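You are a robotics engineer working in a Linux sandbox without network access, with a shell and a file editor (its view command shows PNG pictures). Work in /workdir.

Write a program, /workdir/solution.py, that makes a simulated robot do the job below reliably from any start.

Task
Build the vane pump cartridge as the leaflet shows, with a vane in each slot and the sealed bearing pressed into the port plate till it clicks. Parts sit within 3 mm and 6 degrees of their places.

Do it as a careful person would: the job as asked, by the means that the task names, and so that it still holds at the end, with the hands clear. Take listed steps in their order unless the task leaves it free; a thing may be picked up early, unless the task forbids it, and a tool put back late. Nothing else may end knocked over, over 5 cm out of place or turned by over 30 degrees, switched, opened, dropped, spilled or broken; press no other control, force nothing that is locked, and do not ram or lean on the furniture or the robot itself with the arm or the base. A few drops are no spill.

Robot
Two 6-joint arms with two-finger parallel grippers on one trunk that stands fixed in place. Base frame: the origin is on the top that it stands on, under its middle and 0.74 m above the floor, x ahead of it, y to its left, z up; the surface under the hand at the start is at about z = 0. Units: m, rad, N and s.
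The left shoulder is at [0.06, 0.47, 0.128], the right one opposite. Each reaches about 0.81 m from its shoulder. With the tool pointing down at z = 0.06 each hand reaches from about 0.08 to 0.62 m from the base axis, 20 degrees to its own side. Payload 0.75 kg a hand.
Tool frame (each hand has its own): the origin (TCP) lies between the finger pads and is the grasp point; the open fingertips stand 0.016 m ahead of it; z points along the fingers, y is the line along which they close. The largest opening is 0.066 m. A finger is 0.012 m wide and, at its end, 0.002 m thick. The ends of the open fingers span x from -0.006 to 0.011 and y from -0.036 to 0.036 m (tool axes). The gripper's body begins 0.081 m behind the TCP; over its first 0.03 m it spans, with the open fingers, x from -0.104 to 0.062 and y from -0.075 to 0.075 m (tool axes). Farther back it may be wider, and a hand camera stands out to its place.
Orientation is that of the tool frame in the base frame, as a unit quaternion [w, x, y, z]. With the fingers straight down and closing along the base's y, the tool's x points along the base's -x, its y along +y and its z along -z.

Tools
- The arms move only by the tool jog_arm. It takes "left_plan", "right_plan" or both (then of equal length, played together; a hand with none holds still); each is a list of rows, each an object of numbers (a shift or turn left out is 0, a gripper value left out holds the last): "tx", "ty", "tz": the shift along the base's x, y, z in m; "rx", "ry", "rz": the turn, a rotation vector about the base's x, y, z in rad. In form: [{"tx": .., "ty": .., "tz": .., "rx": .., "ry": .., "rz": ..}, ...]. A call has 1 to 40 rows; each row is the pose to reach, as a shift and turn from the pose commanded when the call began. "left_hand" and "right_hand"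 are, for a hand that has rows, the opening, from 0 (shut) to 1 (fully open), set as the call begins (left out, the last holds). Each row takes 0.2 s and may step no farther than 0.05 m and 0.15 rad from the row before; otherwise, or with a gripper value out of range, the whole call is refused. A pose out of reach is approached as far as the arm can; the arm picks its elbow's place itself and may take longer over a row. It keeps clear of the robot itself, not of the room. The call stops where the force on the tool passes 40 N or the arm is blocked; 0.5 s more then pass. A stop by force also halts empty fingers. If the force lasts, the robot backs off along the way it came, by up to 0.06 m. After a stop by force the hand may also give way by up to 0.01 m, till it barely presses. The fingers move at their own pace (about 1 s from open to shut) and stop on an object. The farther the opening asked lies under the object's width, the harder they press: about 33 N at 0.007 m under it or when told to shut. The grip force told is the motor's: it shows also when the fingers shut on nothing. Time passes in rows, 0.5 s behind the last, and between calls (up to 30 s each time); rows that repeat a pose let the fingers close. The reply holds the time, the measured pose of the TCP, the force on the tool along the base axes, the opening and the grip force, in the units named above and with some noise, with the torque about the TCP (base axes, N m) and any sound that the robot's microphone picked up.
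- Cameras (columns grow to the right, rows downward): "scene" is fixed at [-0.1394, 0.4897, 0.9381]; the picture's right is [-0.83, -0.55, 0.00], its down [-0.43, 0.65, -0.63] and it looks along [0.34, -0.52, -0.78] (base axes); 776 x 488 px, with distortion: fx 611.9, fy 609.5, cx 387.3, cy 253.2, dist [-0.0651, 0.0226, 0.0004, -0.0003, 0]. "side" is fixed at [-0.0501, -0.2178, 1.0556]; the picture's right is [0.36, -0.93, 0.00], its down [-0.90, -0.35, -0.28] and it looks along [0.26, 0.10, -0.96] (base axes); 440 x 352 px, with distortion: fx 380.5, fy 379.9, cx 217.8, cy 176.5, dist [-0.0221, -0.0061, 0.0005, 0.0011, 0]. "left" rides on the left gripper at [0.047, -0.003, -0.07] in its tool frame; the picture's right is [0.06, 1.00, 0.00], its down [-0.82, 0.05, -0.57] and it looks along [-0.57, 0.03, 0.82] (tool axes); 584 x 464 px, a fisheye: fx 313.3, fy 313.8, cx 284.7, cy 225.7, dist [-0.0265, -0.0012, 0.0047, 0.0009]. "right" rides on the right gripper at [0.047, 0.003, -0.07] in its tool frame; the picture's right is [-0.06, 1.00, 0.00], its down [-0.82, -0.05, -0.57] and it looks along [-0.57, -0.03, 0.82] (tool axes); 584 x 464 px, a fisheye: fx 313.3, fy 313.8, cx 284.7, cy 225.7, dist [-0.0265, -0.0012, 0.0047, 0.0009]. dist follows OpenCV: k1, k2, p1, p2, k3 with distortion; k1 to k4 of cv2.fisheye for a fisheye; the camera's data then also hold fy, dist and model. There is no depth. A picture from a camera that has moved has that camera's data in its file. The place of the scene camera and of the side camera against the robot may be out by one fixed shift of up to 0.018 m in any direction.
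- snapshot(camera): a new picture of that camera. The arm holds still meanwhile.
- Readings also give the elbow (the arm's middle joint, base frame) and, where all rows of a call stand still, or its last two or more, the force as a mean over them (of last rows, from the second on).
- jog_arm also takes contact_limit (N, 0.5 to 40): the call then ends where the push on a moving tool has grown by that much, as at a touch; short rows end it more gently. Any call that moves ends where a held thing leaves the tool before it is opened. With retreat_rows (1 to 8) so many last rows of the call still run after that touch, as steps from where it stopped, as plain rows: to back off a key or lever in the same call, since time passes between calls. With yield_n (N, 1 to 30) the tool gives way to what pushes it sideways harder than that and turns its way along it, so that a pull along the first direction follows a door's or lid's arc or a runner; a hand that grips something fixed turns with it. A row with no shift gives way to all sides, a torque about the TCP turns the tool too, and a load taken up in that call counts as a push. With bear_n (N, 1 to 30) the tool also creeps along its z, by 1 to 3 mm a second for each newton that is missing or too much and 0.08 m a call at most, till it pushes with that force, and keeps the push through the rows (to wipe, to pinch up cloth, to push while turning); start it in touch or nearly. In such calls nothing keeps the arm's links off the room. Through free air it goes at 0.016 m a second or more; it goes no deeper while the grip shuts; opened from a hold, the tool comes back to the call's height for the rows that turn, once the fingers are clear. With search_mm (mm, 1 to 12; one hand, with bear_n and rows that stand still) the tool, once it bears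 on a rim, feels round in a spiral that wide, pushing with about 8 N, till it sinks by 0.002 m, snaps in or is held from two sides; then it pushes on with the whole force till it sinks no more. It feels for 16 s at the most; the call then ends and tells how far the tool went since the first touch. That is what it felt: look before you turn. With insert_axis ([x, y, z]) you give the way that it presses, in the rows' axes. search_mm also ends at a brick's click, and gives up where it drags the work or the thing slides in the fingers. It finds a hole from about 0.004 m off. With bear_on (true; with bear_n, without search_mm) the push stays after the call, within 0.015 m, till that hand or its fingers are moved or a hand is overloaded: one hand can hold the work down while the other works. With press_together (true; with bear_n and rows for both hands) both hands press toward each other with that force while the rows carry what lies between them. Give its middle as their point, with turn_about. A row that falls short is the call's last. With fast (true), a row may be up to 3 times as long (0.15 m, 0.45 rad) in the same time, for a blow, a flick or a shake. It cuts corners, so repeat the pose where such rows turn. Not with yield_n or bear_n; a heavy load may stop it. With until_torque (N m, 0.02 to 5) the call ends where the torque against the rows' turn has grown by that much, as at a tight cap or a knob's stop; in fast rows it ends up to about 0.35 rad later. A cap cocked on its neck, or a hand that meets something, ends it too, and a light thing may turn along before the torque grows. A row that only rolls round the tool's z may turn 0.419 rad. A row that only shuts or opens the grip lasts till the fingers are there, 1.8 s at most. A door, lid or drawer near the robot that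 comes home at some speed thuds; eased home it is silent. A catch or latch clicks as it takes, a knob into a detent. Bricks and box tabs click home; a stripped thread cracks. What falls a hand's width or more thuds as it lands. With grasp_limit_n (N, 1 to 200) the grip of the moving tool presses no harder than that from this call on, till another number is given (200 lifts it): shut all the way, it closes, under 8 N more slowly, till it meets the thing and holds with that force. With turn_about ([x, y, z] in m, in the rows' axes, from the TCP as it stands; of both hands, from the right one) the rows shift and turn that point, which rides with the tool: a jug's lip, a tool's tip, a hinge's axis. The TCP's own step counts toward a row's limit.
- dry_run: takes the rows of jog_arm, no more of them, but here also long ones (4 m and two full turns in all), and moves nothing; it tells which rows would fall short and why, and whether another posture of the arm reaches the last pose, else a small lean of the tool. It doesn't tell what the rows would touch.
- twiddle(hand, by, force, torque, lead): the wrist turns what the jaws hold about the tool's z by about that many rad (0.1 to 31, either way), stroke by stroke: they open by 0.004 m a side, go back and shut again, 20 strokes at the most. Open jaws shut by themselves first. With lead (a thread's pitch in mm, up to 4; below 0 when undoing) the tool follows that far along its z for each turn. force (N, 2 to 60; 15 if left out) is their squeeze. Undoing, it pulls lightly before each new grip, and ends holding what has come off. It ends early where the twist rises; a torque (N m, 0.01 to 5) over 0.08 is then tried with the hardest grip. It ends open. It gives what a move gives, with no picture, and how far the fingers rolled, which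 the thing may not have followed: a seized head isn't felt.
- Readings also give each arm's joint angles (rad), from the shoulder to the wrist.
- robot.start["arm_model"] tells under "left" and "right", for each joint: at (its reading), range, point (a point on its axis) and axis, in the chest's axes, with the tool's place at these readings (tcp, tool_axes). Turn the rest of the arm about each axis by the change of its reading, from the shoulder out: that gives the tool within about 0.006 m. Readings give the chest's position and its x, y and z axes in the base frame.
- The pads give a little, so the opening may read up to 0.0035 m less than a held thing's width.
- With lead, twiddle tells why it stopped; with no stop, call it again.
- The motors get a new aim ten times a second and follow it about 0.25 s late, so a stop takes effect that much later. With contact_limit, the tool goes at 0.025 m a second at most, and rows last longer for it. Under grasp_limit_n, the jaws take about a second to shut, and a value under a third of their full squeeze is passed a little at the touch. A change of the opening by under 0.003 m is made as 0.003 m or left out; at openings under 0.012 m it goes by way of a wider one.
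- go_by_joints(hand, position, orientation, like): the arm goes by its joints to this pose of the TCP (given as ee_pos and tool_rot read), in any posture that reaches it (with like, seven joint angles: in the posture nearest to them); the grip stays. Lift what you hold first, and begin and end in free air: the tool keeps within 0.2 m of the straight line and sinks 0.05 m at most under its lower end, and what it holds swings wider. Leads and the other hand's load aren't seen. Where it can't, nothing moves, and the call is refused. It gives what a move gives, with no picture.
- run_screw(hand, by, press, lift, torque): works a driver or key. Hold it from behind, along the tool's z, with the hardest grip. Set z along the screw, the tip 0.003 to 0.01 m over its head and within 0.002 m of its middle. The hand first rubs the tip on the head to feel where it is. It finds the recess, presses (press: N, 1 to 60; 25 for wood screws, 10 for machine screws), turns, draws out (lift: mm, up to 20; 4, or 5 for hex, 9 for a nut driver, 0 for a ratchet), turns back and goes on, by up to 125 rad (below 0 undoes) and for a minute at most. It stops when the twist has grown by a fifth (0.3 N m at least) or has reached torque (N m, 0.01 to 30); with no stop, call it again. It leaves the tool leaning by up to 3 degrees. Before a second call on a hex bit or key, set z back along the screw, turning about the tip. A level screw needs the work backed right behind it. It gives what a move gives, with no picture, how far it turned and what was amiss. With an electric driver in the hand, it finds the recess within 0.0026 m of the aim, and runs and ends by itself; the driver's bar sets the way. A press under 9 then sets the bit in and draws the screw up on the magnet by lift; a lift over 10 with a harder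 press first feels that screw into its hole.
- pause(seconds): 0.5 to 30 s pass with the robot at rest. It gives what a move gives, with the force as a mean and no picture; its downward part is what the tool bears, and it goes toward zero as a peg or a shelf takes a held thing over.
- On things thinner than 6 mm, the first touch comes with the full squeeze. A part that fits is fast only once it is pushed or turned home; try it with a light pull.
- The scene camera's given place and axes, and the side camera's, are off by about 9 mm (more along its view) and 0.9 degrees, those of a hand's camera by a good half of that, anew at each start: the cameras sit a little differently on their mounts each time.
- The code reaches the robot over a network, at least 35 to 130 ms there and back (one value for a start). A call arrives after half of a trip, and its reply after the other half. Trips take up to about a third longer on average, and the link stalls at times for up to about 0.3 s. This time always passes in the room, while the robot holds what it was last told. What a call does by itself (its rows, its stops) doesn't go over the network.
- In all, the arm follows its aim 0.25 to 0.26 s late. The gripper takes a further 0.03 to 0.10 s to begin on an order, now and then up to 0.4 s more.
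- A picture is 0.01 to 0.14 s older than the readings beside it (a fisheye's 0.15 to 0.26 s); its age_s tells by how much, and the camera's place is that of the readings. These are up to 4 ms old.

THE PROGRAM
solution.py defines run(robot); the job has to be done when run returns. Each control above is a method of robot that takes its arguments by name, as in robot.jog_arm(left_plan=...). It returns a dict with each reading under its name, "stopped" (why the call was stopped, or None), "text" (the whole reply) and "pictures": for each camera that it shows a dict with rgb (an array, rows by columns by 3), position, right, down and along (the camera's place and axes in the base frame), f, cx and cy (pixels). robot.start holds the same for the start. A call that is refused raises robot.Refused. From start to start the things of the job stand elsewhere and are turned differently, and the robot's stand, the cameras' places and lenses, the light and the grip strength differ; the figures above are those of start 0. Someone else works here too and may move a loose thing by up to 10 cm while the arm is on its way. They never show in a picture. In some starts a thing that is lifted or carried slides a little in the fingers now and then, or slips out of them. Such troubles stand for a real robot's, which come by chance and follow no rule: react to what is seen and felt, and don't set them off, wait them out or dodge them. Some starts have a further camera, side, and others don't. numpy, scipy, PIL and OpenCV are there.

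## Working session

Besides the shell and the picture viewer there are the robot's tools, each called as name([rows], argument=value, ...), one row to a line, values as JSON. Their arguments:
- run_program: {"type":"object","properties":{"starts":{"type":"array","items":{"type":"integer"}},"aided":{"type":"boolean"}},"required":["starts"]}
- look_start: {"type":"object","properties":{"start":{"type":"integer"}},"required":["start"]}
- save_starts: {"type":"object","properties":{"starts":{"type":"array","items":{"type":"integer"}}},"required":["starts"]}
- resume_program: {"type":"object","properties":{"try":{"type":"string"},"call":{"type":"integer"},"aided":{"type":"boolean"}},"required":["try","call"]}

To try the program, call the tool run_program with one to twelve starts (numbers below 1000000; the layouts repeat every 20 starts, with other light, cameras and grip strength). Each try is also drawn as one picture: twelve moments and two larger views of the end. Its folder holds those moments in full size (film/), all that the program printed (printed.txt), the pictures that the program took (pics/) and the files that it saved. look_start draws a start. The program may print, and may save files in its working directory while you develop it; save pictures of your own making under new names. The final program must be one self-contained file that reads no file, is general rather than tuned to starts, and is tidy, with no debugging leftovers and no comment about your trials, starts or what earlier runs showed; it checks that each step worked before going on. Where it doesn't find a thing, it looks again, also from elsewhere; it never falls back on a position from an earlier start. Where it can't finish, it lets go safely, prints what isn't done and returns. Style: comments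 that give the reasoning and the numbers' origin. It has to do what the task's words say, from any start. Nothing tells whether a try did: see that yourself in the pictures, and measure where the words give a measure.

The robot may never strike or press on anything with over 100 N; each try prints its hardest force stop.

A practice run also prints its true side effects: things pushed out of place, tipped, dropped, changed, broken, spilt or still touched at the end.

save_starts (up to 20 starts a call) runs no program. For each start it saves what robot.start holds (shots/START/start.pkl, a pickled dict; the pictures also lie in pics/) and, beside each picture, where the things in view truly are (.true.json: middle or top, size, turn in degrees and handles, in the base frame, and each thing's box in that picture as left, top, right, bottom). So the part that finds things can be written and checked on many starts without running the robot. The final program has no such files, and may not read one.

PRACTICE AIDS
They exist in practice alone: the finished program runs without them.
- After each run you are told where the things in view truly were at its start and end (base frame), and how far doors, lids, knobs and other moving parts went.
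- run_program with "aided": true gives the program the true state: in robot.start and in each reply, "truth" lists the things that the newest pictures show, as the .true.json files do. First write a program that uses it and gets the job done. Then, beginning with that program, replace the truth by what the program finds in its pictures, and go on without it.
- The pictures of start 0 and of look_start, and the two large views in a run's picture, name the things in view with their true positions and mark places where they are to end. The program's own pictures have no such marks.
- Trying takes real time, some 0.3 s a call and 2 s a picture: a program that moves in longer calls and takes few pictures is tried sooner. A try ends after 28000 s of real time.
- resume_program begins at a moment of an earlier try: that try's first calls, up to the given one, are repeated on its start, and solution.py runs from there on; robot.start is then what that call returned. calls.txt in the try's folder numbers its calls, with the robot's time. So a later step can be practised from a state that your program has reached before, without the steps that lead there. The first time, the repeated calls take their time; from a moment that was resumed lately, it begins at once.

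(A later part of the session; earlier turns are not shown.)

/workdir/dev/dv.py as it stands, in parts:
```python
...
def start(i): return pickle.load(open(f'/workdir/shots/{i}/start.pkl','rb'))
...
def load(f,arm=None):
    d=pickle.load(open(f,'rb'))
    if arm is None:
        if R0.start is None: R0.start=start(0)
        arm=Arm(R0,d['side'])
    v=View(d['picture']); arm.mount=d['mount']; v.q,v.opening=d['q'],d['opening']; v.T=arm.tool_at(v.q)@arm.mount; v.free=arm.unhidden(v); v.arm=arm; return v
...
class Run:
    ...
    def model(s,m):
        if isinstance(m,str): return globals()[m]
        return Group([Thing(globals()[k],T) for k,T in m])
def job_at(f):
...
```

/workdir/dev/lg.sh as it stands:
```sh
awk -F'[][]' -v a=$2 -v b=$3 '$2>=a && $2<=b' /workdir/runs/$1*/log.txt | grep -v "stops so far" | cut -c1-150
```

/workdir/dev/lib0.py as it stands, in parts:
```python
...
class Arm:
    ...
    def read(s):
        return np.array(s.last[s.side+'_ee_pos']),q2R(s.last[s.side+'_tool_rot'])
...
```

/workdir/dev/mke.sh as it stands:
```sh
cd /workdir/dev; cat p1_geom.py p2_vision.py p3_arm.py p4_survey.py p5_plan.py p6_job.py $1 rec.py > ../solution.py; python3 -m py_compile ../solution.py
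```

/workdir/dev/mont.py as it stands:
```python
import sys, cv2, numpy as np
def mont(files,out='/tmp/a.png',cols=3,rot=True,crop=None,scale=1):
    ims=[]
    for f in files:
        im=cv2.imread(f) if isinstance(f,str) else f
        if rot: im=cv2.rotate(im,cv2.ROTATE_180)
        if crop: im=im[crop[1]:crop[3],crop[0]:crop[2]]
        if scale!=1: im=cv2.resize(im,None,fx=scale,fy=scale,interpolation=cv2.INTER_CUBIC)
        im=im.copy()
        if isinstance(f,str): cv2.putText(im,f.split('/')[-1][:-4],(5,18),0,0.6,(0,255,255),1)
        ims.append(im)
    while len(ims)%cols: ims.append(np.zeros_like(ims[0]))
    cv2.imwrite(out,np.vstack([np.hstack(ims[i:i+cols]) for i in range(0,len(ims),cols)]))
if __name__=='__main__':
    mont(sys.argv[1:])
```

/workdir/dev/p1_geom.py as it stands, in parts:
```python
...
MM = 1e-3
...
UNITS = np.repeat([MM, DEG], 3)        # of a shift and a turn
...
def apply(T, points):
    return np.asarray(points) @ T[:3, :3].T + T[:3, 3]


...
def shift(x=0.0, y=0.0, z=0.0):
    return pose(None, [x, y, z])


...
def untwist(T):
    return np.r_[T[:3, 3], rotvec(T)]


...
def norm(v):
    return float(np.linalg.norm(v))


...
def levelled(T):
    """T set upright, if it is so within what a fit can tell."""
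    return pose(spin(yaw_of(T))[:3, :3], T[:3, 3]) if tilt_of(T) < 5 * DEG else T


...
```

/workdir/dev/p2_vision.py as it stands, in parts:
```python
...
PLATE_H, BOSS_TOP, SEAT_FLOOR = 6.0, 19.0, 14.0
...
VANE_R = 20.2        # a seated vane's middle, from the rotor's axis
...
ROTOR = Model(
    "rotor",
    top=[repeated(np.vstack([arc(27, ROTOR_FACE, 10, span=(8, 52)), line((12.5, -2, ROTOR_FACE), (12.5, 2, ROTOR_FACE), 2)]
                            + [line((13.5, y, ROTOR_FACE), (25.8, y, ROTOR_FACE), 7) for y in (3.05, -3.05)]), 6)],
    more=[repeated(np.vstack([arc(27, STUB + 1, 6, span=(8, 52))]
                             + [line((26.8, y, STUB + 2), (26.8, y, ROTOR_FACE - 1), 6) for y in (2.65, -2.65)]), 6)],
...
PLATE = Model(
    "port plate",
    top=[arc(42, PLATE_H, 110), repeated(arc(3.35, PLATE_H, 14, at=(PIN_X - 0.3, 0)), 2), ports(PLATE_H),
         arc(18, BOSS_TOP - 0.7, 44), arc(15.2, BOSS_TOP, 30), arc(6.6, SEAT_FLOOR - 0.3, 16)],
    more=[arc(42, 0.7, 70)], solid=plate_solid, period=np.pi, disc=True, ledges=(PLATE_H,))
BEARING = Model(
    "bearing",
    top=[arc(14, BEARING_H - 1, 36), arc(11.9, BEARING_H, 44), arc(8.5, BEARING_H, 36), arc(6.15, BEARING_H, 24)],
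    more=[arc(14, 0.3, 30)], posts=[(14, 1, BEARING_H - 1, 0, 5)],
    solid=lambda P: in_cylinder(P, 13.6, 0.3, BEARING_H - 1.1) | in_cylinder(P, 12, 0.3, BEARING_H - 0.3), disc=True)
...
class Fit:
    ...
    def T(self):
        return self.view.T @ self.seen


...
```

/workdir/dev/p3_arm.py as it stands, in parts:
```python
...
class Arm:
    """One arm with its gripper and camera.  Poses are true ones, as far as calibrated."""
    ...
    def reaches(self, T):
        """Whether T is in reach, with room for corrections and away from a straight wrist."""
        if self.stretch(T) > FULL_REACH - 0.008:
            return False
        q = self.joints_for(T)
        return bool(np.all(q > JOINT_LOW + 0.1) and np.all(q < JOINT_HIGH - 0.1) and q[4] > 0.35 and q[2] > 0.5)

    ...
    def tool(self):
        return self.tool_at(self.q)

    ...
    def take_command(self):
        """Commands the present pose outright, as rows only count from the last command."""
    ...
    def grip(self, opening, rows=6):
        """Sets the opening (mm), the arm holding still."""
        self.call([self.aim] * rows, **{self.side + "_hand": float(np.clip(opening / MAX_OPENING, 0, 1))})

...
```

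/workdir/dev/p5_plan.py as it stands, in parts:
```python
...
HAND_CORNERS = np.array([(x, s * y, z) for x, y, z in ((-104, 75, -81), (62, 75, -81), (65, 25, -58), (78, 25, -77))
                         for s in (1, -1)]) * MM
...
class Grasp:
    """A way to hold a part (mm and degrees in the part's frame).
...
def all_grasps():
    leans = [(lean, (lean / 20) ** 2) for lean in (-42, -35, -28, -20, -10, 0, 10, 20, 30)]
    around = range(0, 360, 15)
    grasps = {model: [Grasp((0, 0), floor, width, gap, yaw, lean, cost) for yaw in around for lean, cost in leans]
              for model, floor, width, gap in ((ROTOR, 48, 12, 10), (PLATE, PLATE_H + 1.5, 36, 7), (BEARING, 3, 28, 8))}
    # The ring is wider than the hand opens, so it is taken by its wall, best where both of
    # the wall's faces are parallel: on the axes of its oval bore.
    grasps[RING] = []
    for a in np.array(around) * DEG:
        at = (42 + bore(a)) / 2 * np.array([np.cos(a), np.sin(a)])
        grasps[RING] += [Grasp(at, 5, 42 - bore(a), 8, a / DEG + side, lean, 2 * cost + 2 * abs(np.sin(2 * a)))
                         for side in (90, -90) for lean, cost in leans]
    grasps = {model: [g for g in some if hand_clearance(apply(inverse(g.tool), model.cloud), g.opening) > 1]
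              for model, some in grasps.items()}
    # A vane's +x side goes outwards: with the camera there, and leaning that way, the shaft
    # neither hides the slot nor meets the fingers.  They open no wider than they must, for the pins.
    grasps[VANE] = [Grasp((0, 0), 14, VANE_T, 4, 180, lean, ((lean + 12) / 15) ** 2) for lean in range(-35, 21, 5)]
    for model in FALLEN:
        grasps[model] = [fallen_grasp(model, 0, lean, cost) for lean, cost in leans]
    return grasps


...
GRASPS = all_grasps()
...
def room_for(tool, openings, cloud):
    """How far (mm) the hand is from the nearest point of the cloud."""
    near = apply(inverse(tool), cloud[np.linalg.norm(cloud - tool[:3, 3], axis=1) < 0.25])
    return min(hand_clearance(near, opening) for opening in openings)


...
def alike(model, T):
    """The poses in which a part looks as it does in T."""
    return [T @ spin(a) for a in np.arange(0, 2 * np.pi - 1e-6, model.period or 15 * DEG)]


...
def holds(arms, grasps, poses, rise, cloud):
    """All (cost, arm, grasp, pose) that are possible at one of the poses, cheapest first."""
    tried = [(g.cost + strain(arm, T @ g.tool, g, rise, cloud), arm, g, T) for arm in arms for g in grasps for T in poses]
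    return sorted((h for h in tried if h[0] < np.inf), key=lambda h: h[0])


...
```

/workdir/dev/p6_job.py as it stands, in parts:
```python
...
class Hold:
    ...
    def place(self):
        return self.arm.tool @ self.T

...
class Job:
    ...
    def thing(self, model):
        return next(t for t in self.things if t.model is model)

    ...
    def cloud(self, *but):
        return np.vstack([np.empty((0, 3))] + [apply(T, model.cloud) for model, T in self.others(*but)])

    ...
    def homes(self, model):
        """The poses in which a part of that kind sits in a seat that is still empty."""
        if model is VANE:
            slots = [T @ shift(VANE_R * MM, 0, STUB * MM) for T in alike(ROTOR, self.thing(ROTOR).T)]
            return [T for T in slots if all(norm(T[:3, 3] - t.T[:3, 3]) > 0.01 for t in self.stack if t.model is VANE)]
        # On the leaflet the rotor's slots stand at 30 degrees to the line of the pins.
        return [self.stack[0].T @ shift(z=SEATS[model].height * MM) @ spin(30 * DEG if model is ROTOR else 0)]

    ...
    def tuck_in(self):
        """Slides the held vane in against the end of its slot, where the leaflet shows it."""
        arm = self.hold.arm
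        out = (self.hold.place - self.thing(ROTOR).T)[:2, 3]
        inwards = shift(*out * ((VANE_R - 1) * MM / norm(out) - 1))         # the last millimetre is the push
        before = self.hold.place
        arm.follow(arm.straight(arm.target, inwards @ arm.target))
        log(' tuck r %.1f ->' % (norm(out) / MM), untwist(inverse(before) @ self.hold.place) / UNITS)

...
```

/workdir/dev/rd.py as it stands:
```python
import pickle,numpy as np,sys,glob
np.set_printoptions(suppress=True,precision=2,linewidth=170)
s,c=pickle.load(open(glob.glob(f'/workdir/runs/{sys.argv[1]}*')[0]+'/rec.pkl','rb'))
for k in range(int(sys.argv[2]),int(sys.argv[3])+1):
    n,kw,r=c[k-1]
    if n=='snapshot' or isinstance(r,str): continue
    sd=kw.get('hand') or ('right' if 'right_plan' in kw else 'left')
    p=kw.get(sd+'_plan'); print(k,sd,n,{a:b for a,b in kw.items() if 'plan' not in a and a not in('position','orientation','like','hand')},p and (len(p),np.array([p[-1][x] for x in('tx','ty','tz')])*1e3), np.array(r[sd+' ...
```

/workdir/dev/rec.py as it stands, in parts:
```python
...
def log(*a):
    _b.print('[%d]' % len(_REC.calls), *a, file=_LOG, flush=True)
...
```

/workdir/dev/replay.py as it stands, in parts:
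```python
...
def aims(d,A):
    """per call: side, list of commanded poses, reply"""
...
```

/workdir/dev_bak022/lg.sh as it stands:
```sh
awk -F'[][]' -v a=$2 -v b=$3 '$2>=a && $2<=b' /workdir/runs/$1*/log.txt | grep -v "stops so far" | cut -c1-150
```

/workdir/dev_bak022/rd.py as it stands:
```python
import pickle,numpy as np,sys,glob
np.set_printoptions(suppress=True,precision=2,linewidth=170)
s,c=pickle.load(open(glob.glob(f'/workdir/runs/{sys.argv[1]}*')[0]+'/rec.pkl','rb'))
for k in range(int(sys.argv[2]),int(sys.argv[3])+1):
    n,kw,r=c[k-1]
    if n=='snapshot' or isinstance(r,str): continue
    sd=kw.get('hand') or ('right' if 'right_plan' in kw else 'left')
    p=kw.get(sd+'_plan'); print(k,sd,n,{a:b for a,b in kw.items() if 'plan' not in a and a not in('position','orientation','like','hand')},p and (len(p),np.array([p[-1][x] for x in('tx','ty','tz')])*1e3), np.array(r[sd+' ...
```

```bash
cd /workdir/dev; cat > tr.py <<'E'
# true vane positions in the rotor's frame, from aided runs
import pickle,glob,sys,numpy as np
for d in sorted(glob.glob(f'/workdir/runs/{sys.argv[1]}*')):
    st,calls=pickle.load(open(d+'/rec.pkl','rb')); last=None
    for k,(n,kw,r) in enumerate(calls):
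        if isinstance(r,dict) and r.get('truth'):
            t=r['truth']; t=t['things'] if isinstance(t,dict) else t
            ro=[x for x in t if 'slotted' in x['name']]
            if not ro: continue
            c=np.array(ro[0]['centre'][:2])
            V=sorted((round(np.degrees(np.arctan2(*(np.array(x['centre'][:2])-c)[::-1]))),round(1e3*np.linalg.norm(np.array(x['centre'][:2])-c),1)) for x in t if 'carbon' in x['name'] and abs(x['centre'][2]-.058)<.002)
            if len(V)>=len(last or []): last=V; yaw=ro[0].get('turn',ro[0].get('turned'))
    print(d[-11:],last,ro and ro[0])
E
python3 tr.py 023; grep -hE "tuck|felt|seated False|SETBACK|wide|square|found" ../runs/023*/log.txt | cut -c1-130
```

```text
023_start36 [(-147, np.float64(20.2)), (-90, np.float64(20.0)), (-31, np.float64(21.1)), (29, np.float64(20.6)), (90, np.float64(19.0)), (151, np.float64(20.6))] {'name': 'slotted rotor', 'centre': [0.285, 0.15, 0.068], 'size': [0.054, 0.054, 0.072], 'yaw': 30.0, 'tilt': 0, 'foot_top_z': [0.032, 0.104]}
023_start37 [(-150, np.float64(19.7)), (-90, np.float64(20.0)), (-29, np.float64(20.6)), (29, np.float64(20.6)), (90, np.float64(22.0)), (151, np.float64(20.6))] {'name': 'slotted rotor', 'centre': [0.285, 0.15, 0.068], 'size': [0.054, 0.054, 0.072], 'yaw': 150.0, 'tilt': 0, 'foot_top_z': [0.032, 0.104]}
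023_start38 [(-151, np.float64(20.6)), (-90, np.float64(20.0)), (-30, np.float64(19.7)), (27, np.float64(20.1)), (87, np.float64(20.0)), (147, np.float64(20.2))] {'name': 'slotted rotor', 'centre': [0.285, 0.15, 0.068], 'size': [0.054, 0.054, 0.072], 'yaw': 148.0, 'tilt': 0, 'foot_top_z': [0.032, 0.104]}
023_start42 [(-150, np.float64(19.7)), (-90, np.float64(20.0)), (-30, np.float64(19.7)), (31, np.float64(21.1)), (90, np.float64(20.0)), (151, np.float64(20.6))] {'name': 'slotted rotor', 'centre': [0.285, 0.05, 0.068], 'size': [0.054, 0.054, 0.072], 'yaw': 91.0, 'tilt': 0, 'foot_top_z': [0.032, 0.104]}
[48] === SETBACK the cam ring is not where it was
[56] === found cam ring [41.98 42.   24.  ] merit 1.59 [220.32  14.09  -1.89  -0.    -0.45   0.33]
[135]  tuck r 23.3 -> [-3.46  0.73 -0.69 -0.1  -0.26 -0.05]
[164]  tuck r 21.8 -> [-0.65 -0.67 -1.7   0.44 -0.27  0.54]
[189]  tuck r 21.9 -> [-1.62 -0.24  0.19 -0.31  0.17 -0.53]
[217]  tuck r 22.4 -> [-2.78  0.69 -0.39 -0.18 -0.17  0.04]
[243]  tuck r 22.5 -> [-1.89 -0.11 -0.76 -0.16 -0.38 -0.35]
[268]  tuck r 22.1 -> [-0.98 -0.04 -1.    0.14 -0.03  0.21]
[284] === SETBACK the fingers have missed the port plate
[293] === found port plate [41.98 42.   19.  ] merit 1.40 [ 409.8  -118.72   -0.23    0.62    0.16  -82.67]
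[48] === found bearing [13.95 14.   10.  ] merit 1.16 [120.2   33.65  -3.61   1.8   -0.94   0.  ]
[134]  tuck r 22.5 -> [-2.47  1.05 -0.69 -0.03 -0.34 -0.05]
[183]  tuck r 23.1 -> [-3.05 -0.33 -0.73  0.23 -0.56  0.08]
[231]  tuck r 20.7 -> [-0.67  0.21 -0.81  0.   -0.   -0.  ]
[258]  tuck r 21.5 -> [-1.09  0.12 -0.68  0.13  0.19 -0.16]
[285]  tuck r 22.1 -> [-1.72  0.96 -1.91  0.01  0.26  0.35]
[315]  tuck r 22.1 -> [-1.99  0.29 -1.28 -0.01  0.02 -0.04]
[124]  tuck r 22.5 -> [-2.26  0.41 -1.64 -0.35 -0.24 -0.34]
[172]  tuck r 21.5 -> [-0.46  0.35  0.07 -0.25 -0.42  0.07]
[199]  tuck r 22.1 -> [-0.76 -0.45  0.11  0.2  -0.3   0.31]
[228]  tuck r 21.9 -> [-1.74  0.83 -0.26  0.03 -0.12 -0.  ]
[257]  tuck r 22.0 -> [-0.71  0.66 -0.69  0.23 -0.04  0.6 ]
[285]  tuck r 22.2 -> [-1.72 -0.36 -1.19 -0.19  0.16  0.11]
[77] === found rotor [26.8  26.98 38.  ] merit 1.25 [334.52 322.6    2.59  14.34  29.73  48.2 ]
[160]  tuck r 22.6 -> [-1.93  0.18 -0.7  -0.09 -0.24  0.  ]
[188]  tuck r 22.0 -> [-0.52  0.34 -0.33  0.23 -0.17  0.18]
[237]  tuck r 22.6 -> [-0.83  0.56 -0.73 -0.31 -0.31 -0.57]
[288]  tuck r 23.0 -> [-2.22 -0.25 -1.5   0.03 -0.16  0.15]
[340]  felt [-0.74  1.56 12.13 -1.53  0.01  0.32]
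[341]  tuck r 21.2 -> [-0.    0.02 -0.1   0.02 -0.    0.22]
[394]  tuck r 21.2 -> [-0.13  0.02 -0.96 -0.15 -0.29  0.03]
[437] === SETBACK the bearing is not where it was
[445] === found bearing [13.95 14.   10.  ] merit 1.75 [163.98 143.36  -4.27  -0.64  -1.02   0.  ]
```

```bash
cd /workdir/dev; sh lg.sh 023_start36 273 305 | grep -v merit; python3 rd.py 023_start36 280 286; python3 see.py 023_start36 280,282,298,300 1.2 0 2
```

```text
[273]   sight fixture 8 score 0.78 n 768 [ 0.76 -0.72 -1.32 -0.44 -0.37  0.11] tilt 0.6
[273]   rotor ['0.85', '0.84', '0.84'] n 182 [0.08 0.23 0.07 0.56 0.12 0.63]
[273]    slot 18 brassy 0.00 r/b 1.01 [164.  167.5 162.5]
[273]    faces [0.2  0.21 0.   0.   0.   0.01 0.01 0.   0.  ]
[273]  seated True [0. 0. 0. 0. 0. 0.]
[273] === direct port plate [41.98 42.   19.  ] left lean -35 cost 5.5 [0.29 0.15]
[276]   sight port plate 1 score 0.85 n 297 [ 2.28  0.12  1.5   0.02  0.47 -0.13] tilt 0.5
[277]   land 0 [0.84 1.12 0.06]
[278]   sight port plate 1 score 0.78 n 286 [ 1.04 -0.31  0.67 -0.52  0.36 -0.14] tilt 1.0
[278]  pick off [ 0.03  0.55  0.7  -0.07  0.07 -0.22]
[279]   land 1 [-0.95 -1.17  1.36]
[280]   sight port plate 1 score 0.76 n 233 [ 0.15  0.01  0.47 -0.   -0.01  0.09] tilt 1.0
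[280]  pick off [-0.91 -1.53 -0.45  0.07  0.17  0.03]
[281]   land 2 [-0.69 -0.57 -2.1 ]
[282]   sight port plate 1 score 0.78 n 222 [-0.08  0.32  0.04 -0.01 -0.   -0.06] tilt 1.0
[282]  pick off [ 1.13 -0.58  1.82  0.06 -0.04 -0.43]
[283]  closed 43.3 33.2 [1.3, -3.7, 2.3]
[284] === SETBACK the fingers have missed the port plate
[293] === direct port plate [41.98 42.   19.  ] left lean -35 cost 5.3 [0.29 0.15]
[297]   sight port plate 1 score 0.86 n 297 [ 1.61 -0.52  1.77  0.07  0.58  0.23] tilt 0.6
[298]   land 0 [-0.87  0.51  0.93]
[299]   sight port plate 1 score 0.77 n 287 [ 0.93  0.19  0.58 -0.57  0.28 -0.32] tilt 1.0
[299]  pick off [-0.19 -0.69 -0.3  -0.24  0.05 -0.25]
[300]   land 1 [0.21 0.06 0.67]
[301]   sight port plate 1 score 0.76 n 230 [ 0.36 -0.12  0.55 -0.04 -0.1   0.08] tilt 0.9
[301]  pick off [-0.35 -0.09  0.09  0.17 -0.02 -0.12]
[302]  closed 35.49999999999999 33.1 [-0.7, 0.4, 4.0]
[304]  lifted 35.49999999999999 [0.8, -2.0, -9.1]
[305]   held port plate score 0.75 n 205 [-0.02  0.07 -0.2   0.05  0.17 -0.16] w 35.5 y -0.0
281 left jog_arm {} (18, array([ 0.4 ,  0.66, -0.15])) [ 407.3 -114.8   21.3] [2.5, -4.5, 2.0] 0.0499 [61.08 54.38  0.   48.42 -8.82 44.29 13.41]
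283 left jog_arm {'left_hand': 0.0} (7, array([0., 0., 0.])) [ 407.6 -114.7   21.1] [1.3, -3.7, 2.3] 0.0433 [61.08 54.38  0.   48.48 -8.82 44.18 13.29]
284 left jog_arm {'left_hand': 0.7575757575757576} (6, array([0., 0., 0.])) [ 407.6 -114.8   21.2] [0.2, -1.3, 0.1] 0.049 [61.08 54.38  0.   48.48 -8.82 44.18 13.29]
285 left jog_arm {} (15, array([ 0.83, -1.52, 85.95])) [ 407.2 -114.7   82.1] [1.1, -2.4, -6.2] 0.049 [61.08 51.68  0.   41.83 -7.62 53.8  11.29]
286 left jog_arm {} (29, array([-107.69,  593.21,  158.88])) [299.1 472.8 271.6] [0.7, -2.5, -1.9] 0.049 [  0.69 -21.72   0.   103.48  -1.6   98.9    0.69]Traceback (most recent call last):
  File "/workdir/dev/see.py", line 10, in <module>
    f=PF[c]
      ~~^^^
KeyError: 298
```

View /tmp/a.png

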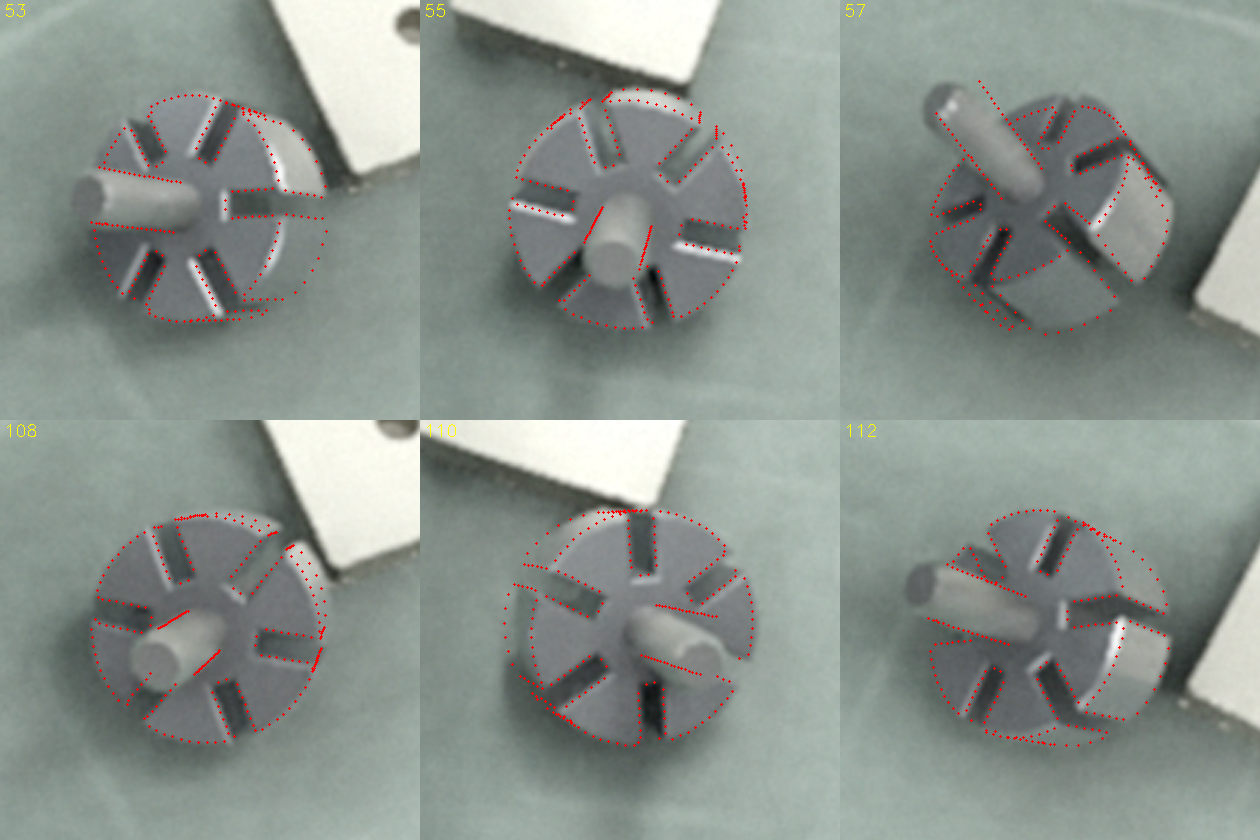

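```bash
cd /workdir/dev; python3 - <<'E'
s=open('p5_plan.py').read()
s=s.replace("""              for model, floor, width, gap in ((ROTOR, 48, 12, 10), (PLATE, PLATE_H + 1.5, 36, 7), (BEARING, 3, 28, 8))}
""","""              for model, floor, width, gap in ((ROTOR, 48, 12, 10), (BEARING, 3, 28, 8))}
    # The plate is taken by its boss, best where no fingertip can catch in a port.
    grasps[PLATE] = [Grasp((0, 0), PLATE_H + 1.5, 36, 7, yaw, lean, cost + 2 * (15 < yaw % 180 < 65))
                     for yaw in around for lean, cost in leans]
""")
open('p5_plan.py','w').write(s)
s=open('p6_job.py').read()
s=s.replace("""((VANE_R - 1) * MM / norm(out) - 1))         # the last millimetre is the push""","""((VANE_R - 2) * MM / norm(out) - 1))         # the last 2 mm are the push""")
open('p6_job.py','w').write(s)
E
python3 - <<'E'
from dv import *
for g in GRASPS[PLATE]:
    if abs(g.tool[2,0])<.01: print(round(np.degrees(np.arctan2(g.tool[1,1],g.tool[0,1]))),g.cost,end='; ')
E
cat > sab.py <<'E'

# ---- DEV ONLY: deliberate drops, to practise the recoveries
_SAB = eval(open('/workdir/dev/sab.txt').read())      # dict(p={name: chance}, most=n, seed=k)
_RNG = None; _JOB = None; _DROPS = []; _PLAN = {}
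_init_job = Job.__init__
def _job_init(self, robot):
    global _JOB, _RNG
    _init_job(self, robot); _JOB = self
    _RNG = np.random.default_rng(_SAB.get('seed', 0) + int(robot.start['pictures']['right']['rgb'].sum()) if 'pictures' in robot.start and 'right' in robot.start['pictures'] else _SAB.get('seed', 0))
Job.__init__ = _job_init
_call = Arm.call
def _sab_call(self, aims, **options):
    hold = _JOB and _JOB.hold
    if hold and not options and hold.arm is self:
        if id(hold) not in _PLAN:
            _PLAN[id(hold)] = [hold, 0, None]
            if len(_DROPS) < _SAB.get('most', 3) and len(_JOB.stack) not in _DROPS and _RNG.random() < _SAB['p'].get(hold.thing.model.name, 0):
                _PLAN[id(hold)][2] = int(_RNG.integers(*_SAB.get('rows', (8, 28))))
        plan = _PLAN[id(hold)]
        if plan[2] is not None and plan[1] + len(aims) >= plan[2]:
            n = max(plan[2] - plan[1], 1); plan[2] = None
            _call(self, aims[:n]); self.wanted = self.q
            log('=== DROP', hold.thing.model.name, hold.place[:3, 3] / MM)
            _DROPS.append(len(_JOB.stack))
            self.grip(self.opening + 6, rows=3); self.grip(0, rows=6); self.take_command()
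            return 'dropped on purpose'
        plan[1] += len(aims)
    return _call(self, aims, **options)
Arm.call = _sab_call
E
cat > mk.sh <<'E'
cd /workdir/dev; cat p1_geom.py p2_vision.py p3_arm.py p4_survey.py p5_plan.py p6_job.py rec.py > ../solution.py; [ -f sab.txt ] && cat sab.py >> ../solution.py && echo "WITH DROPS"; [ -f resume.txt ] && echo "RESUMING"; python3 -m py_compile ../solution.py; python3 -m pyflakes ../solution.py 2>/dev/null
E
echo "dict(p={'vane':0.6}, most=3, seed=1, rows=(8,24))" > sab.txt; sh mk.sh; cp ../runs/023_start38/solution.py ../solution_ok023.txt
```

```text
90 0.0; 105 0.0; 120 2.0; 135 2.0; 150 2.0; 165 0.0; 180 0.0; -165 0.0; -150 0.0; -135 0.0; -120 0.0; -105 0.0; -90 0.0; -75 0.0; -60 2.0; -45 2.0; -30 2.0; -15 0.0; 0 0.0; 15 0.0; 30 0.0; 45 0.0; 60 0.0; 75 0.0; WITH DROPS
```

run_program(starts=[40,41,43,45], aided=true)

```text
start 40: the program ran to its end; ended at 444 s after 235 calls; force stops 0; side effects: none; picture: runs/024_start40/film.png
truly, at the start (base frame, m): cam ring middle [0.161, 0.188, 0.012], turned 87.0 degrees; slotted rotor middle [0.391, 0.188, 0.036], turned 44.0 degrees; carbon vane middle [0.204, -0.12, 0.016], turned -30.0 degrees; carbon vane middle [0.188, -0.148, 0.016], turned -30.0 degrees; carbon vane middle [0.172, -0.175, 0.016], turned -30.0 degrees; carbon vane middle [0.156, -0.203, 0.016], turned -30.0 degrees; carbon vane middle [0.14, -0.231, 0.016], turned -30.0 degrees; carbon vane middle [0.124, -0.258, 0.016], turned -30.0 degrees; port plate middle [0.358, -0.176, 0.01], turned 64.0 degrees; sealed bearing middle [0.343, -0.375, 0.005], turned -66.0 degrees; leaflet middle [0.565, -0.081, 0.133], turned -92.0 degrees; vane rack middle [0.164, -0.189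, 0.006], turned -120.0 degrees; rotor block middle [0.27, 0.285, 0.008], turned -90.0 degrees; dowel pins carton middle [0.68, -0.52, 0.025], turned -85.0 degrees
truly, at the end (base frame, m): cam ring middle [0.235, 0.0, 0.058], turned 89.0 degrees; slotted rotor middle [0.235, 0.0, 0.068], turned 30.0 degrees; carbon vane middle [0.204, -0.121, 0.016], turned -30.0 degrees; carbon vane middle [0.188, -0.149, 0.016], turned -30.0 degrees; carbon vane middle [0.172, -0.177, 0.016], turned -30.0 degrees; carbon vane middle [0.156, -0.204, 0.016], turned -30.0 degrees; carbon vane middle [0.14, -0.232, 0.016], turned -30.0 degrees; carbon vane middle [0.119, -0.33, 0.007], turned 14.0 degrees; port plate middle [0.358, -0.176, 0.01], turned 64.0 degrees; sealed bearing middle [0.343, -0.375, 0.005], turned -66.0 degrees; rotor block middle [0.27, 0.285, 0.008], turned -90.0 degrees; vane rack middle [0.164, -0.191, 0.006], turned -120.0 degrees
Setback: dropped on purpose
Setback: right hand out of reach, approached as far as the arm can
Setback: right hand out of reach, approached as far as the arm can
Setback: right hand out of reach, approached as far as the arm can
Setback: right hand out of reach, approached as far as the arm can
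Setback: right hand out of reach, approached as far as the arm can
Setback: right hand out of reach, approached as far as the arm can
Setback: right hand out of reach, approached as far as the arm can
Setback: right hand out of reach, approached as far as the arm can
Setback: right hand out of reach, approached as far as the arm can
Setback: right hand out of reach, approached as far as the arm can
Setback: right hand out of reach, approached as far as the arm can
Setback: right hand out of reach, approached as far as the arm can
Setback: right hand out of reach, approached as far as the arm can
Setback: right hand out of reach, approached as far as the arm can
Setback: right hand out of reach, approached as far as the arm can
Setback: right hand out of reach, approached as far as the arm can
Setback: right hand out of reach, approached as far as the arm can
Not done, as too many setbacks.  Not fitted: {'vane': 6, 'port plate': 1, 'bearing': 1}.  The bearing is not pressed home.

start 41: the program ran to its end; ended at 789 s after 331 calls; force stops 0; side effects: none; picture: runs/024_start41/film.png
truly, at the start (base frame, m): cam ring middle [0.343, 0.204, 0.012], turned -156.0 degrees; slotted rotor middle [0.184, 0.051, 0.036], turned -18.0 degrees; carbon vane middle [0.271, -0.125, 0.016], turned -11.0 degrees; carbon vane middle [0.265, -0.156, 0.016], turned -11.0 degrees; carbon vane middle [0.259, -0.188, 0.016], turned -11.0 degrees; carbon vane middle [0.252, -0.219, 0.016], turned -11.0 degrees; carbon vane middle [0.246, -0.25, 0.016], turned -11.0 degrees; carbon vane middle [0.239, -0.282, 0.016], turned -11.0 degrees; port plate middle [0.376, -0.09, 0.01], turned 80.0 degrees; sealed bearing middle [0.424, -0.331, 0.005], turned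 16.0 degrees; vane rack middle [0.255, -0.203, 0.006], turned -101.0 degrees; leaflet middle [0.627, 0.144, 0.133], turned -88.0 degrees; rotor block middle [0.32, 0.335, 0.008], turned -90.0 degrees
truly, at the end (base frame, m): cam ring middle [0.285, 0.05, 0.058], turned -90.0 degrees; slotted rotor middle [0.285, 0.05, 0.068], turned 151.0 degrees; carbon vane middle [0.272, -0.126, 0.016], turned -13.0 degrees; carbon vane middle [0.265, -0.157, 0.016], turned -13.0 degrees; carbon vane middle [0.258, -0.188, 0.016], turned -13.0 degrees; carbon vane middle [0.251, -0.219, 0.016], turned -13.0 degrees; carbon vane middle [0.141, 0.064, 0.003], turned 0.0 degrees; carbon vane middle [0.268, 0.059, 0.058], turned -30.0 degrees; port plate middle [0.376, -0.09, 0.01], turned 80.0 degrees; sealed bearing middle [0.424, -0.331, 0.005], turned 16.0 degrees; vane rack middle [0.254, -0.204, 0.006], turned -103.0 degrees; rotor block middle [0.32, 0.335, 0.008], turned -90.0 degrees; leaflet middle [0.627, 0.144, 0.133], turned -88.0 degrees
Setback: dropped on purpose
Setback: the vane is not where it was
Setback: dropped on purpose
Setback: left hand out of reach, approached as far as the arm can
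Setback: left hand out of reach, approached as far as the arm can
Setback: left hand out of reach, approached as far as the arm can
Setback: left hand out of reach, approached as far as the arm can
Setback: left hand out of reach, approached as far as the arm can
Setback: left hand out of reach, approached as far as the arm can
Setback: left hand out of reach, approached as far as the arm can
Setback: left hand out of reach, approached as far as the arm can
Setback: left hand out of reach, approached as far as the arm can
Setback: left hand out of reach, approached as far as the arm can
Setback: left hand out of reach, approached as far as the arm can
Setback: left hand out of reach, approached as far as the arm can
Setback: left hand out of reach, approached as far as the arm can
Setback: left hand out of reach, approached as far as the arm can
Setback: left hand out of reach, approached as far as the arm can
Setback: left hand out of reach, approached as far as the arm can
Not done, as too many setbacks.  Not fitted: {'vane': 5, 'port plate': 1, 'bearing': 1}.  The bearing is not pressed home.
While standing clear: left hand out of reach, approached as far as the arm can
While standing clear: left hand out of reach, approached as far as the arm can

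start 43: the program ran to its end; ended at 481 s after 215 calls; force stops 0; side effects: none; picture: runs/024_start43/film.png
truly, at the start (base frame, m): cam ring middle [0.381, 0.166, 0.012], turned 141.0 degrees; slotted rotor middle [0.091, 0.033, 0.036], turned -7.0 degrees; carbon vane middle [0.195, -0.137, 0.016], turned 24.0 degrees; carbon vane middle [0.208, -0.167, 0.016], turned 24.0 degrees; carbon vane middle [0.221, -0.196, 0.016], turned 24.0 degrees; carbon vane middle [0.234, -0.225, 0.016], turned 24.0 degrees; carbon vane middle [0.247, -0.254, 0.016], turned 24.0 degrees; carbon vane middle [0.26, -0.284, 0.016], turned 24.0 degrees; port plate middle [0.399, -0.033, 0.01], turned -155.0 degrees; sealed bearing middle [0.107, -0.203, 0.005], turned 42.0 degrees; vane rack middle [0.227, -0.211, 0.006], turned -66.0 degrees; leaflet middle [0.587, 0.106, 0.133], turned -92.0 degrees; rotor block middle [0.27, 0.285, 0.008], turned -90.0 degrees
truly, at the end (base frame, m): cam ring middle [0.235, 0.0, 0.058], turned -90.0 degrees; slotted rotor middle [0.235, 0.0, 0.068], turned -150.0 degrees; carbon vane middle [0.195, -0.137, 0.016], turned 23.0 degrees; carbon vane middle [0.207, -0.167, 0.016], turned 23.0 degrees; carbon vane middle [0.22, -0.196, 0.016], turned 23.0 degrees; carbon vane middle [0.232, -0.225, 0.016], turned 23.0 degrees; carbon vane middle [0.245, -0.255, 0.016], turned 23.0 degrees; carbon vane middle [0.311, -0.193, 0.003], turned 132.0 degrees; port plate middle [0.399, -0.033, 0.01], turned -155.0 degrees; sealed bearing middle [0.107, -0.203, 0.005], turned 42.0 degrees; vane rack middle [0.226, -0.211, 0.006], turned -67.0 degrees; rotor block middle [0.27, 0.285, 0.008], turned -90.0 degrees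; leaflet middle [0.587, 0.106, 0.133], turned -92.0 degrees
Setback: dropped on purpose
Setback: right hand out of reach, approached as far as the arm can
Setback: right hand out of reach, approached as far as the arm can
Setback: right hand out of reach, approached as far as the arm can
Setback: right hand out of reach, approached as far as the arm can
Setback: right hand out of reach, approached as far as the arm can
Setback: right hand out of reach, approached as far as the arm can
Setback: right hand out of reach, approached as far as the arm can
Setback: right hand out of reach, approached as far as the arm can
Setback: right hand out of reach, approached as far as the arm can
Setback: right hand out of reach, approached as far as the arm can
Setback: right hand out of reach, approached as far as the arm can
Setback: right hand out of reach, approached as far as the arm can
Setback: right hand out of reach, approached as far as the arm can
Setback: right hand out of reach, approached as far as the arm can
Setback: right hand out of reach, approached as far as the arm can
Setback: right hand out of reach, approached as far as the arm can
Setback: right hand out of reach, approached as far as the arm can
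Not done, as too many setbacks.  Not fitted: {'vane': 6, 'port plate': 1, 'bearing': 1}.  The bearing is not pressed home.
While standing clear: right hand out of reach, approached as far as the arm can
While standing clear: right hand out of reach, approached as far as the arm can

start 45: the program ran to its end; ended at 1012 s after 449 calls; force stops 0; side effects: none; picture: runs/024_start45/film.png
truly, at the start (base frame, m): cam ring middle [0.376, -0.079, 0.012], turned -102.0 degrees; slotted rotor middle [0.382, 0.189, 0.036], turned 91.0 degrees; carbon vane middle [0.155, -0.253, 0.016], turned 35.0 degrees; carbon vane middle [0.174, -0.28, 0.016], turned 35.0 degrees; carbon vane middle [0.192, -0.306, 0.016], turned 35.0 degrees; carbon vane middle [0.21, -0.332, 0.016], turned 35.0 degrees; carbon vane middle [0.228, -0.358, 0.016], turned 35.0 degrees; carbon vane middle [0.246, -0.385, 0.016], turned 35.0 degrees; port plate middle [0.012, -0.143, 0.01], turned -44.0 degrees; sealed bearing middle [0.427, -0.205, 0.005], turned -154.0 degrees; vane rack middle [0.201, -0.319, 0.006], turned -55.0 degrees; rotor block middle [0.27, 0.185, 0.008], turned -90.0 degrees; leaflet middle [0.616, -0.17, 0.133], turned -92.0 degrees
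truly, at the end (base frame, m): cam ring middle [0.235, -0.1, 0.058], turned -90.0 degrees; slotted rotor middle [0.235, -0.1, 0.068], turned 30.0 degrees; carbon vane middle [0.252, -0.11, 0.058], turned 149.0 degrees; carbon vane middle [0.217, -0.089, 0.058], turned -30.0 degrees; carbon vane middle [0.254, -0.089, 0.058], turned -151.0 degrees; carbon vane middle [0.217, -0.11, 0.058], turned 30.0 degrees; carbon vane middle [0.235, -0.081, 0.058], turned -91.0 degrees; carbon vane middle [0.235, -0.12, 0.058], turned -90.0 degrees; port plate middle [0.012, -0.143, 0.01], turned -44.0 degrees; sealed bearing middle [0.427, -0.205, 0.005], turned -154.0 degrees; vane rack middle [0.201, -0.32, 0.006], turned -56.0 degrees; rotor block middle [0.27, 0.185, 0.008], turned -90.0 degrees
Setback: dropped on purpose
Setback: the vane is not where it was
Setback: dropped on purpose
Setback: the vane is not where it was
Not done, as no hand can bring the port plate to its seat.  Not fitted: {'port plate': 1, 'bearing': 1}.  The bearing is not pressed home.
```

```bash
cd /workdir/dev; for s in 40 41 43 45; do echo "#### $s"; grep -E "===|NOTE|costs" ../runs/024_start$s/log.txt | grep -A14 "DROP" | cut -c1-160 | head -34; done; tail -5 ../runs/024_start45/log.txt | cut -c1-150
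```

```text
#### 40
[120] === DROP vane [ 124.27 -255.09  124.32]
[121] NOTE jog_arm None [('heard', 'thud')]
[123] === SETBACK dropped on purpose
[132] === found vane [12.   2.4 14. ] merit 1.70 [ 120.01 -330.78    3.96    1.19    1.76  104.48]
[132] === direct vane [12.   2.4 14. ] right lean 38 cost 5.5 [0.38 0.01]
[136] NOTE jog_arm None [('right hand out of reach, approached as far as the arm can', "row 4 (row 4: the arm would meet the robot's body; short by 0.004 m and 
[137] === SETBACK right hand out of reach, approached as far as the arm can
[138] === direct vane [12.   2.4 14. ] right lean 38 cost 5.6 [0.38 0.01]
[142] NOTE jog_arm None [('right hand out of reach, approached as far as the arm can', "row 5 (row 5: the arm would meet the robot's body; short by 0.021 m and 
[143] === SETBACK right hand out of reach, approached as far as the arm can
[144] === direct vane [12.   2.4 14. ] right lean 38 cost 5.6 [0.38 0.01]
[148] NOTE jog_arm None [('right hand out of reach, approached as far as the arm can', "row 5 (row 5: the arm would meet the robot's body; short by 0.021 m and 
[149] === SETBACK right hand out of reach, approached as far as the arm can
[150] === direct vane [12.   2.4 14. ] right lean 38 cost 5.8 [0.38 0.01]
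[154] NOTE jog_arm None [('right hand out of reach, approached as far as the arm can', "row 5 (row 5: the arm would meet the robot's body; short by 0.019 m and 
#### 41
[130] === DROP vane [ 237.74 -282.85  108.1 ]
[133] === SETBACK dropped on purpose
[142] === found vane [12.   7.   4.8] merit 1.68 [ 234.36 -293.78   13.87   -0.5     0.38   78.52]
[142]   costs 11.534353228963969 10.436819530975317
[142] === direct vane [12.   7.   4.8] right lean 38 cost 11.5 [ 0.14 -0.04]
[164] === direct vane [ 7.   2.4 24. ] left lean -10 cost 1.7 [0.27 0.06]
[168] === SETBACK the vane is not where it was
[177] === found vane [ 7.   2.4 24. ] merit 1.75 [145.73 -34.2   -1.48   0.09   0.87 149.63]
[177] === direct vane [ 7.   2.4 24. ] left lean -10 cost 1.7 [0.27 0.06]
[207] === direct vane [ 7.   2.4 24. ] right lean -15 cost 1.8 [0.28 0.03]
[220] === DROP vane [ 256.24 -158.43  124.79]
[223] === SETBACK dropped on purpose
[232] === found vane [12.   7.   4.8] merit 1.46 [ 216.35 -137.54    5.75   -0.64   -0.53  166.13]
[232]   costs None 9.292337143034276
[232] === relay vane [12.   7.   4.8] right lean 0 cost 9.3 [0.14 0.06]
[255]   costs 6.720069486079593 9.011821582689747
[255] === direct vane [12.   7.   4.8] left lean 38 cost 6.7 [0.28 0.2 ]
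[258] NOTE jog_arm None [('left hand out of reach, approached as far as the arm can', 'row 19 (row 19: joint 5 at its end (1 is at the shoulder); short by 0.008
[259] === SETBACK left hand out of reach, approached as far as the arm can
[260]   costs 6.720069486079593 9.011821582689747
[260] === direct vane [12.   7.   4.8] left lean 38 cost 6.7 [0.28 0.2 ]
[262] NOTE jog_arm None [('left hand out of reach, approached as far as the arm can', 'row 1 (row 1: joint 5 at its end (1 is at the shoulder); short by 0.014 m
[263] === SETBACK left hand out of reach, approached as far as the arm can
[264] NOTE jog_arm None [('left hand out of reach, approached as far as the arm can', 'row 2 (row 2: joint 5 at its end (1 is at the shoulder); short by 0.006 m
[266]   costs 6.720069486079593 9.011821582689747
#### 43
[118] === DROP vane [ 258.9  -227.83  126.13]
[119] NOTE jog_arm None [('heard', 'thud')]
[121] === SETBACK dropped on purpose
[130] === found vane [12.   7.   4.8] merit 1.71 [ 311.49 -194.06    4.47   -0.09    0.78   41.4 ]
[130]   costs 10.012135077528374 9.212533727763402
[130] === direct vane [12.   7.   4.8] right lean 38 cost 10.0 [ 0.34 -0.16]
[132] NOTE jog_arm None [('right hand out of reach, approached as far as the arm can', 'row 13 (row 13: joint 5 at its end (1 is at the shoulder); short by 0.00
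[133] === SETBACK right hand out of reach, approached as far as the arm can
[134]   costs 10.012135077528374 9.212533727763402
[134] === direct vane [12.   7.   4.8] right lean 38 cost 10.0 [ 0.34 -0.16]
[136] NOTE jog_arm None [('right hand out of reach, approached as far as the arm can', 'row 1 (row 1: joint 5 at its end (1 is at the shoulder); short by 0.007 
[137] === SETBACK right hand out of reach, approached as far as the arm can
[138]   costs 10.012135077528374 9.212533727763402
[138] === direct vane [12.   7.   4.8] right lean 38 cost 10.0 [ 0.34 -0.16]
[140] NOTE jog_arm None [('right hand out of reach, approached as far as the arm can', 'row 1 (row 1: joint 5 at its end (1 is at the shoulder); short by 0.006 
#### 45
[134] === DROP vane [ 241.54 -254.02  127.37]
[135] NOTE jog_arm None [('heard', 'thud')]
[137] === SETBACK dropped on purpose
[146] === found vane [12.   7.   4.8] merit 1.50 [ 218.78 -262.52    7.96   -0.54    0.79   36.29]
[146]   costs None 8.97046445341816
[146] === relay vane [12.   7.   4.8] right lean 0 cost 9.0 [ 0.38 -0.12]
[170] === direct vane [12.   7.   4.8] right lean 38 cost 5.9 [ 0.28 -0.24]
[193] === direct vane [ 7.   2.4 24. ] right lean -10 cost 1.7 [ 0.24 -0.12]
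[197] === SETBACK the vane is not where it was
[205] === found vane [ 7.   2.4 24. ] merit 1.44 [ 276.39 -241.96    3.7     0.61    0.38   90.53]
[205] === direct vane [ 7.   2.4 24. ] right lean -10 cost 1.7 [ 0.24 -0.12]
[235] === direct vane [ 7.   2.4 24. ] right lean -10 cost 1.7 [ 0.24 -0.08]
[249] === DROP vane [ 233.81 -320.35  125.07]
[250] NOTE jog_arm None [('heard', 'thud')]
[252] === SETBACK dropped on purpose
[261] === found vane [12.   7.   4.8] merit 1.76 [ 321.15 -270.89    2.41    0.41    0.32   -1.99]
[261]   costs 6.788600282420278 8.985121663812246
[261] === direct vane [12.   7.   4.8] right lean 38 cost 6.8 [ 0.38 -0.02]
[286] === direct vane [ 7.   2.4 24. ] right lean -10 cost 2.0 [ 0.24 -0.08]
[291] === SETBACK the vane is not where it was
[299] === found vane [ 7.   2.4 24. ] merit 1.72 [378.99 -17.86   4.94  -0.71  -0.49  31.81]
[299] === direct vane [ 7.   2.4 24. ] right lean -10 cost 1.7 [ 0.24 -0.08]
[328] === direct vane [ 7.   2.4 24. ] right lean -10 cost 2.0 [ 0.22 -0.11]
[357] === direct vane [ 7.   2.4 24. ] right lean -10 cost 2.0 [ 0.25 -0.09]
[385] === direct vane [ 7.   2.4 24. ] right lean -10 cost 1.7 [ 0.22 -0.09]
[415] === direct vane [ 7.   2.4 24. ] right lean -10 cost 2.0 [ 0.25 -0.11]
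[446]   costs None None
[446]    slot 18 brassy 0.00 r/b 0.90 [103.5 109.  113.5]
[446]    faces [0.12 0.1  0.02 0.08 0.12 0.1  0.01 0.02 0.02]
[446]  seated True [0. 0. 0. 0. 0. 0.]
[446]   costs None None
[449] cpu 101.50171798699999
```

```bash
cd /workdir/dev; ls ../runs/024_start45/state_44*; cat > t45.py <<'E'
from dv import *
job=job_at('/workdir/runs/024_start45/state_446.pkl')
for t in job.things: print(t.model.name,untwist(t.T)/UNITS)
th=job.thing(PLATE); cloud=job.cloud(th)
for arm in job.arms:
    out=[]
    for g in GRASPS[PLATE]:
        tool=th.T@g.tool; out.append((arm.reaches(tool),arm.reaches(shift(z=.045)@tool),room_for(tool,(g.width,g.opening),cloud),apply(tool, HAND_CORNERS)[:, 2].min() / MM))
    out=np.array(out); print(arm.side,out[:,0].sum(),out[:,1].sum(),(out[:,2]>-1).sum(),(out[:,0]*out[:,1]*(out[:,2]>-1)).sum())
e=holds(job.arms,GRASPS[PLATE],job.homes(PLATE),67,cloud); print(len(e))
b=holds(job.arms,GRASPS[PLATE],alike(PLATE,levelled(th.T)),45,cloud); print(len(b))
E
python3 t45.py; sh lg.sh 024_start45 186 197;  sh lg.sh 024_start41 158 168
```

```text
../runs/024_start45/state_443.pkl
../runs/024_start45/state_446.pkl
mast [0. 0. 0. 0. 0. 0.]
fixture [238.37 -98.47   0.64  -0.07  -0.2    0.85]
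leaflet [ 530. -164.    0.    0.    0.    0.]
vane rack [ 206.52 -318.93    1.79    0.02   -1.74  124.98]
rotor block [269.1  189.06   0.     0.     0.     0.75]
bearing [ 434.52 -200.99   -5.78    0.      0.     -0.  ]
port plate [ 237.74  -97.52   39.74    0.     -0.   -179.66]
cam ring [238.2  -98.42  46.64  -0.07  -0.2    0.85]
rotor [238.   -98.82  32.33  -0.     0.01  30.38]
vane [ 238.14 -119.01   46.33   -0.01    0.    -89.62]
vane [237.87 -78.61  46.32   0.     0.01  90.38]
vane [ 220.58 -109.03   46.33   -0.01   -0.01 -149.62]
vane [255.43 -88.6   46.32  -0.     0.01  30.38]
vane [220.44 -88.83  46.33   0.01   0.01 150.38]
vane [ 255.57 -108.8    46.33   -0.01    0.01  -29.62]
right 199.0 199.0 0 0.0
left 80.0 69.0 0 0.0
243
0
[188]   held vane score 0.85 n 41 [ 0.47  0.03  0.81  0.2  -0.11 -0.1 ] w 12.7 y 0.2
[189]   land 0 [ 0.89 -1.33 -0.46]
[190]   sink 6.0 lag 1.1 [ 0.99 -1.27] [1.2, -1.1, 3.1]
[191]   sink 4.9 lag 3.3 [ 0.8 -1. ] [1.8, -1.0, 9.6]
[193] === direct vane [ 7.   2.4 24. ] right lean -10 cost 1.7 [ 0.24 -0.12]
[197]   sight vane 1 score 0.17 n 78 [ 0.36 -8.95  0.13  0.07 -0.    0.08] tilt 0.1
[197] === SETBACK the vane is not where it was
[158]   held vane score 0.97 n 42 [ 0.06 -0.06 -0.19 -0.12  0.67 -0.19] w 12.9 y 0.1
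[159]   land 0 [-0.62  1.1   0.11]
[160]   sink 6.0 lag 0.2 [-0.44 -1.54] [2.0, 1.2, 4.6]
[161]   sink 5.8 lag 2.0 [-0.08 -0.06] [2.0, -1.1, 6.0]
[162]   sink 4.0 lag 5.6 [0.49 1.14] [-0.5, -2.6, 9.1]
[164] === direct vane [ 7.   2.4 24. ] left lean -10 cost 1.7 [0.27 0.06]
[168]   sight vane 1 score 0.29 n 78 [ 0.65 -7.7   0.45  0.26  0.    0.9 ] tilt 0.3
[168] === SETBACK the vane is not where it was
```

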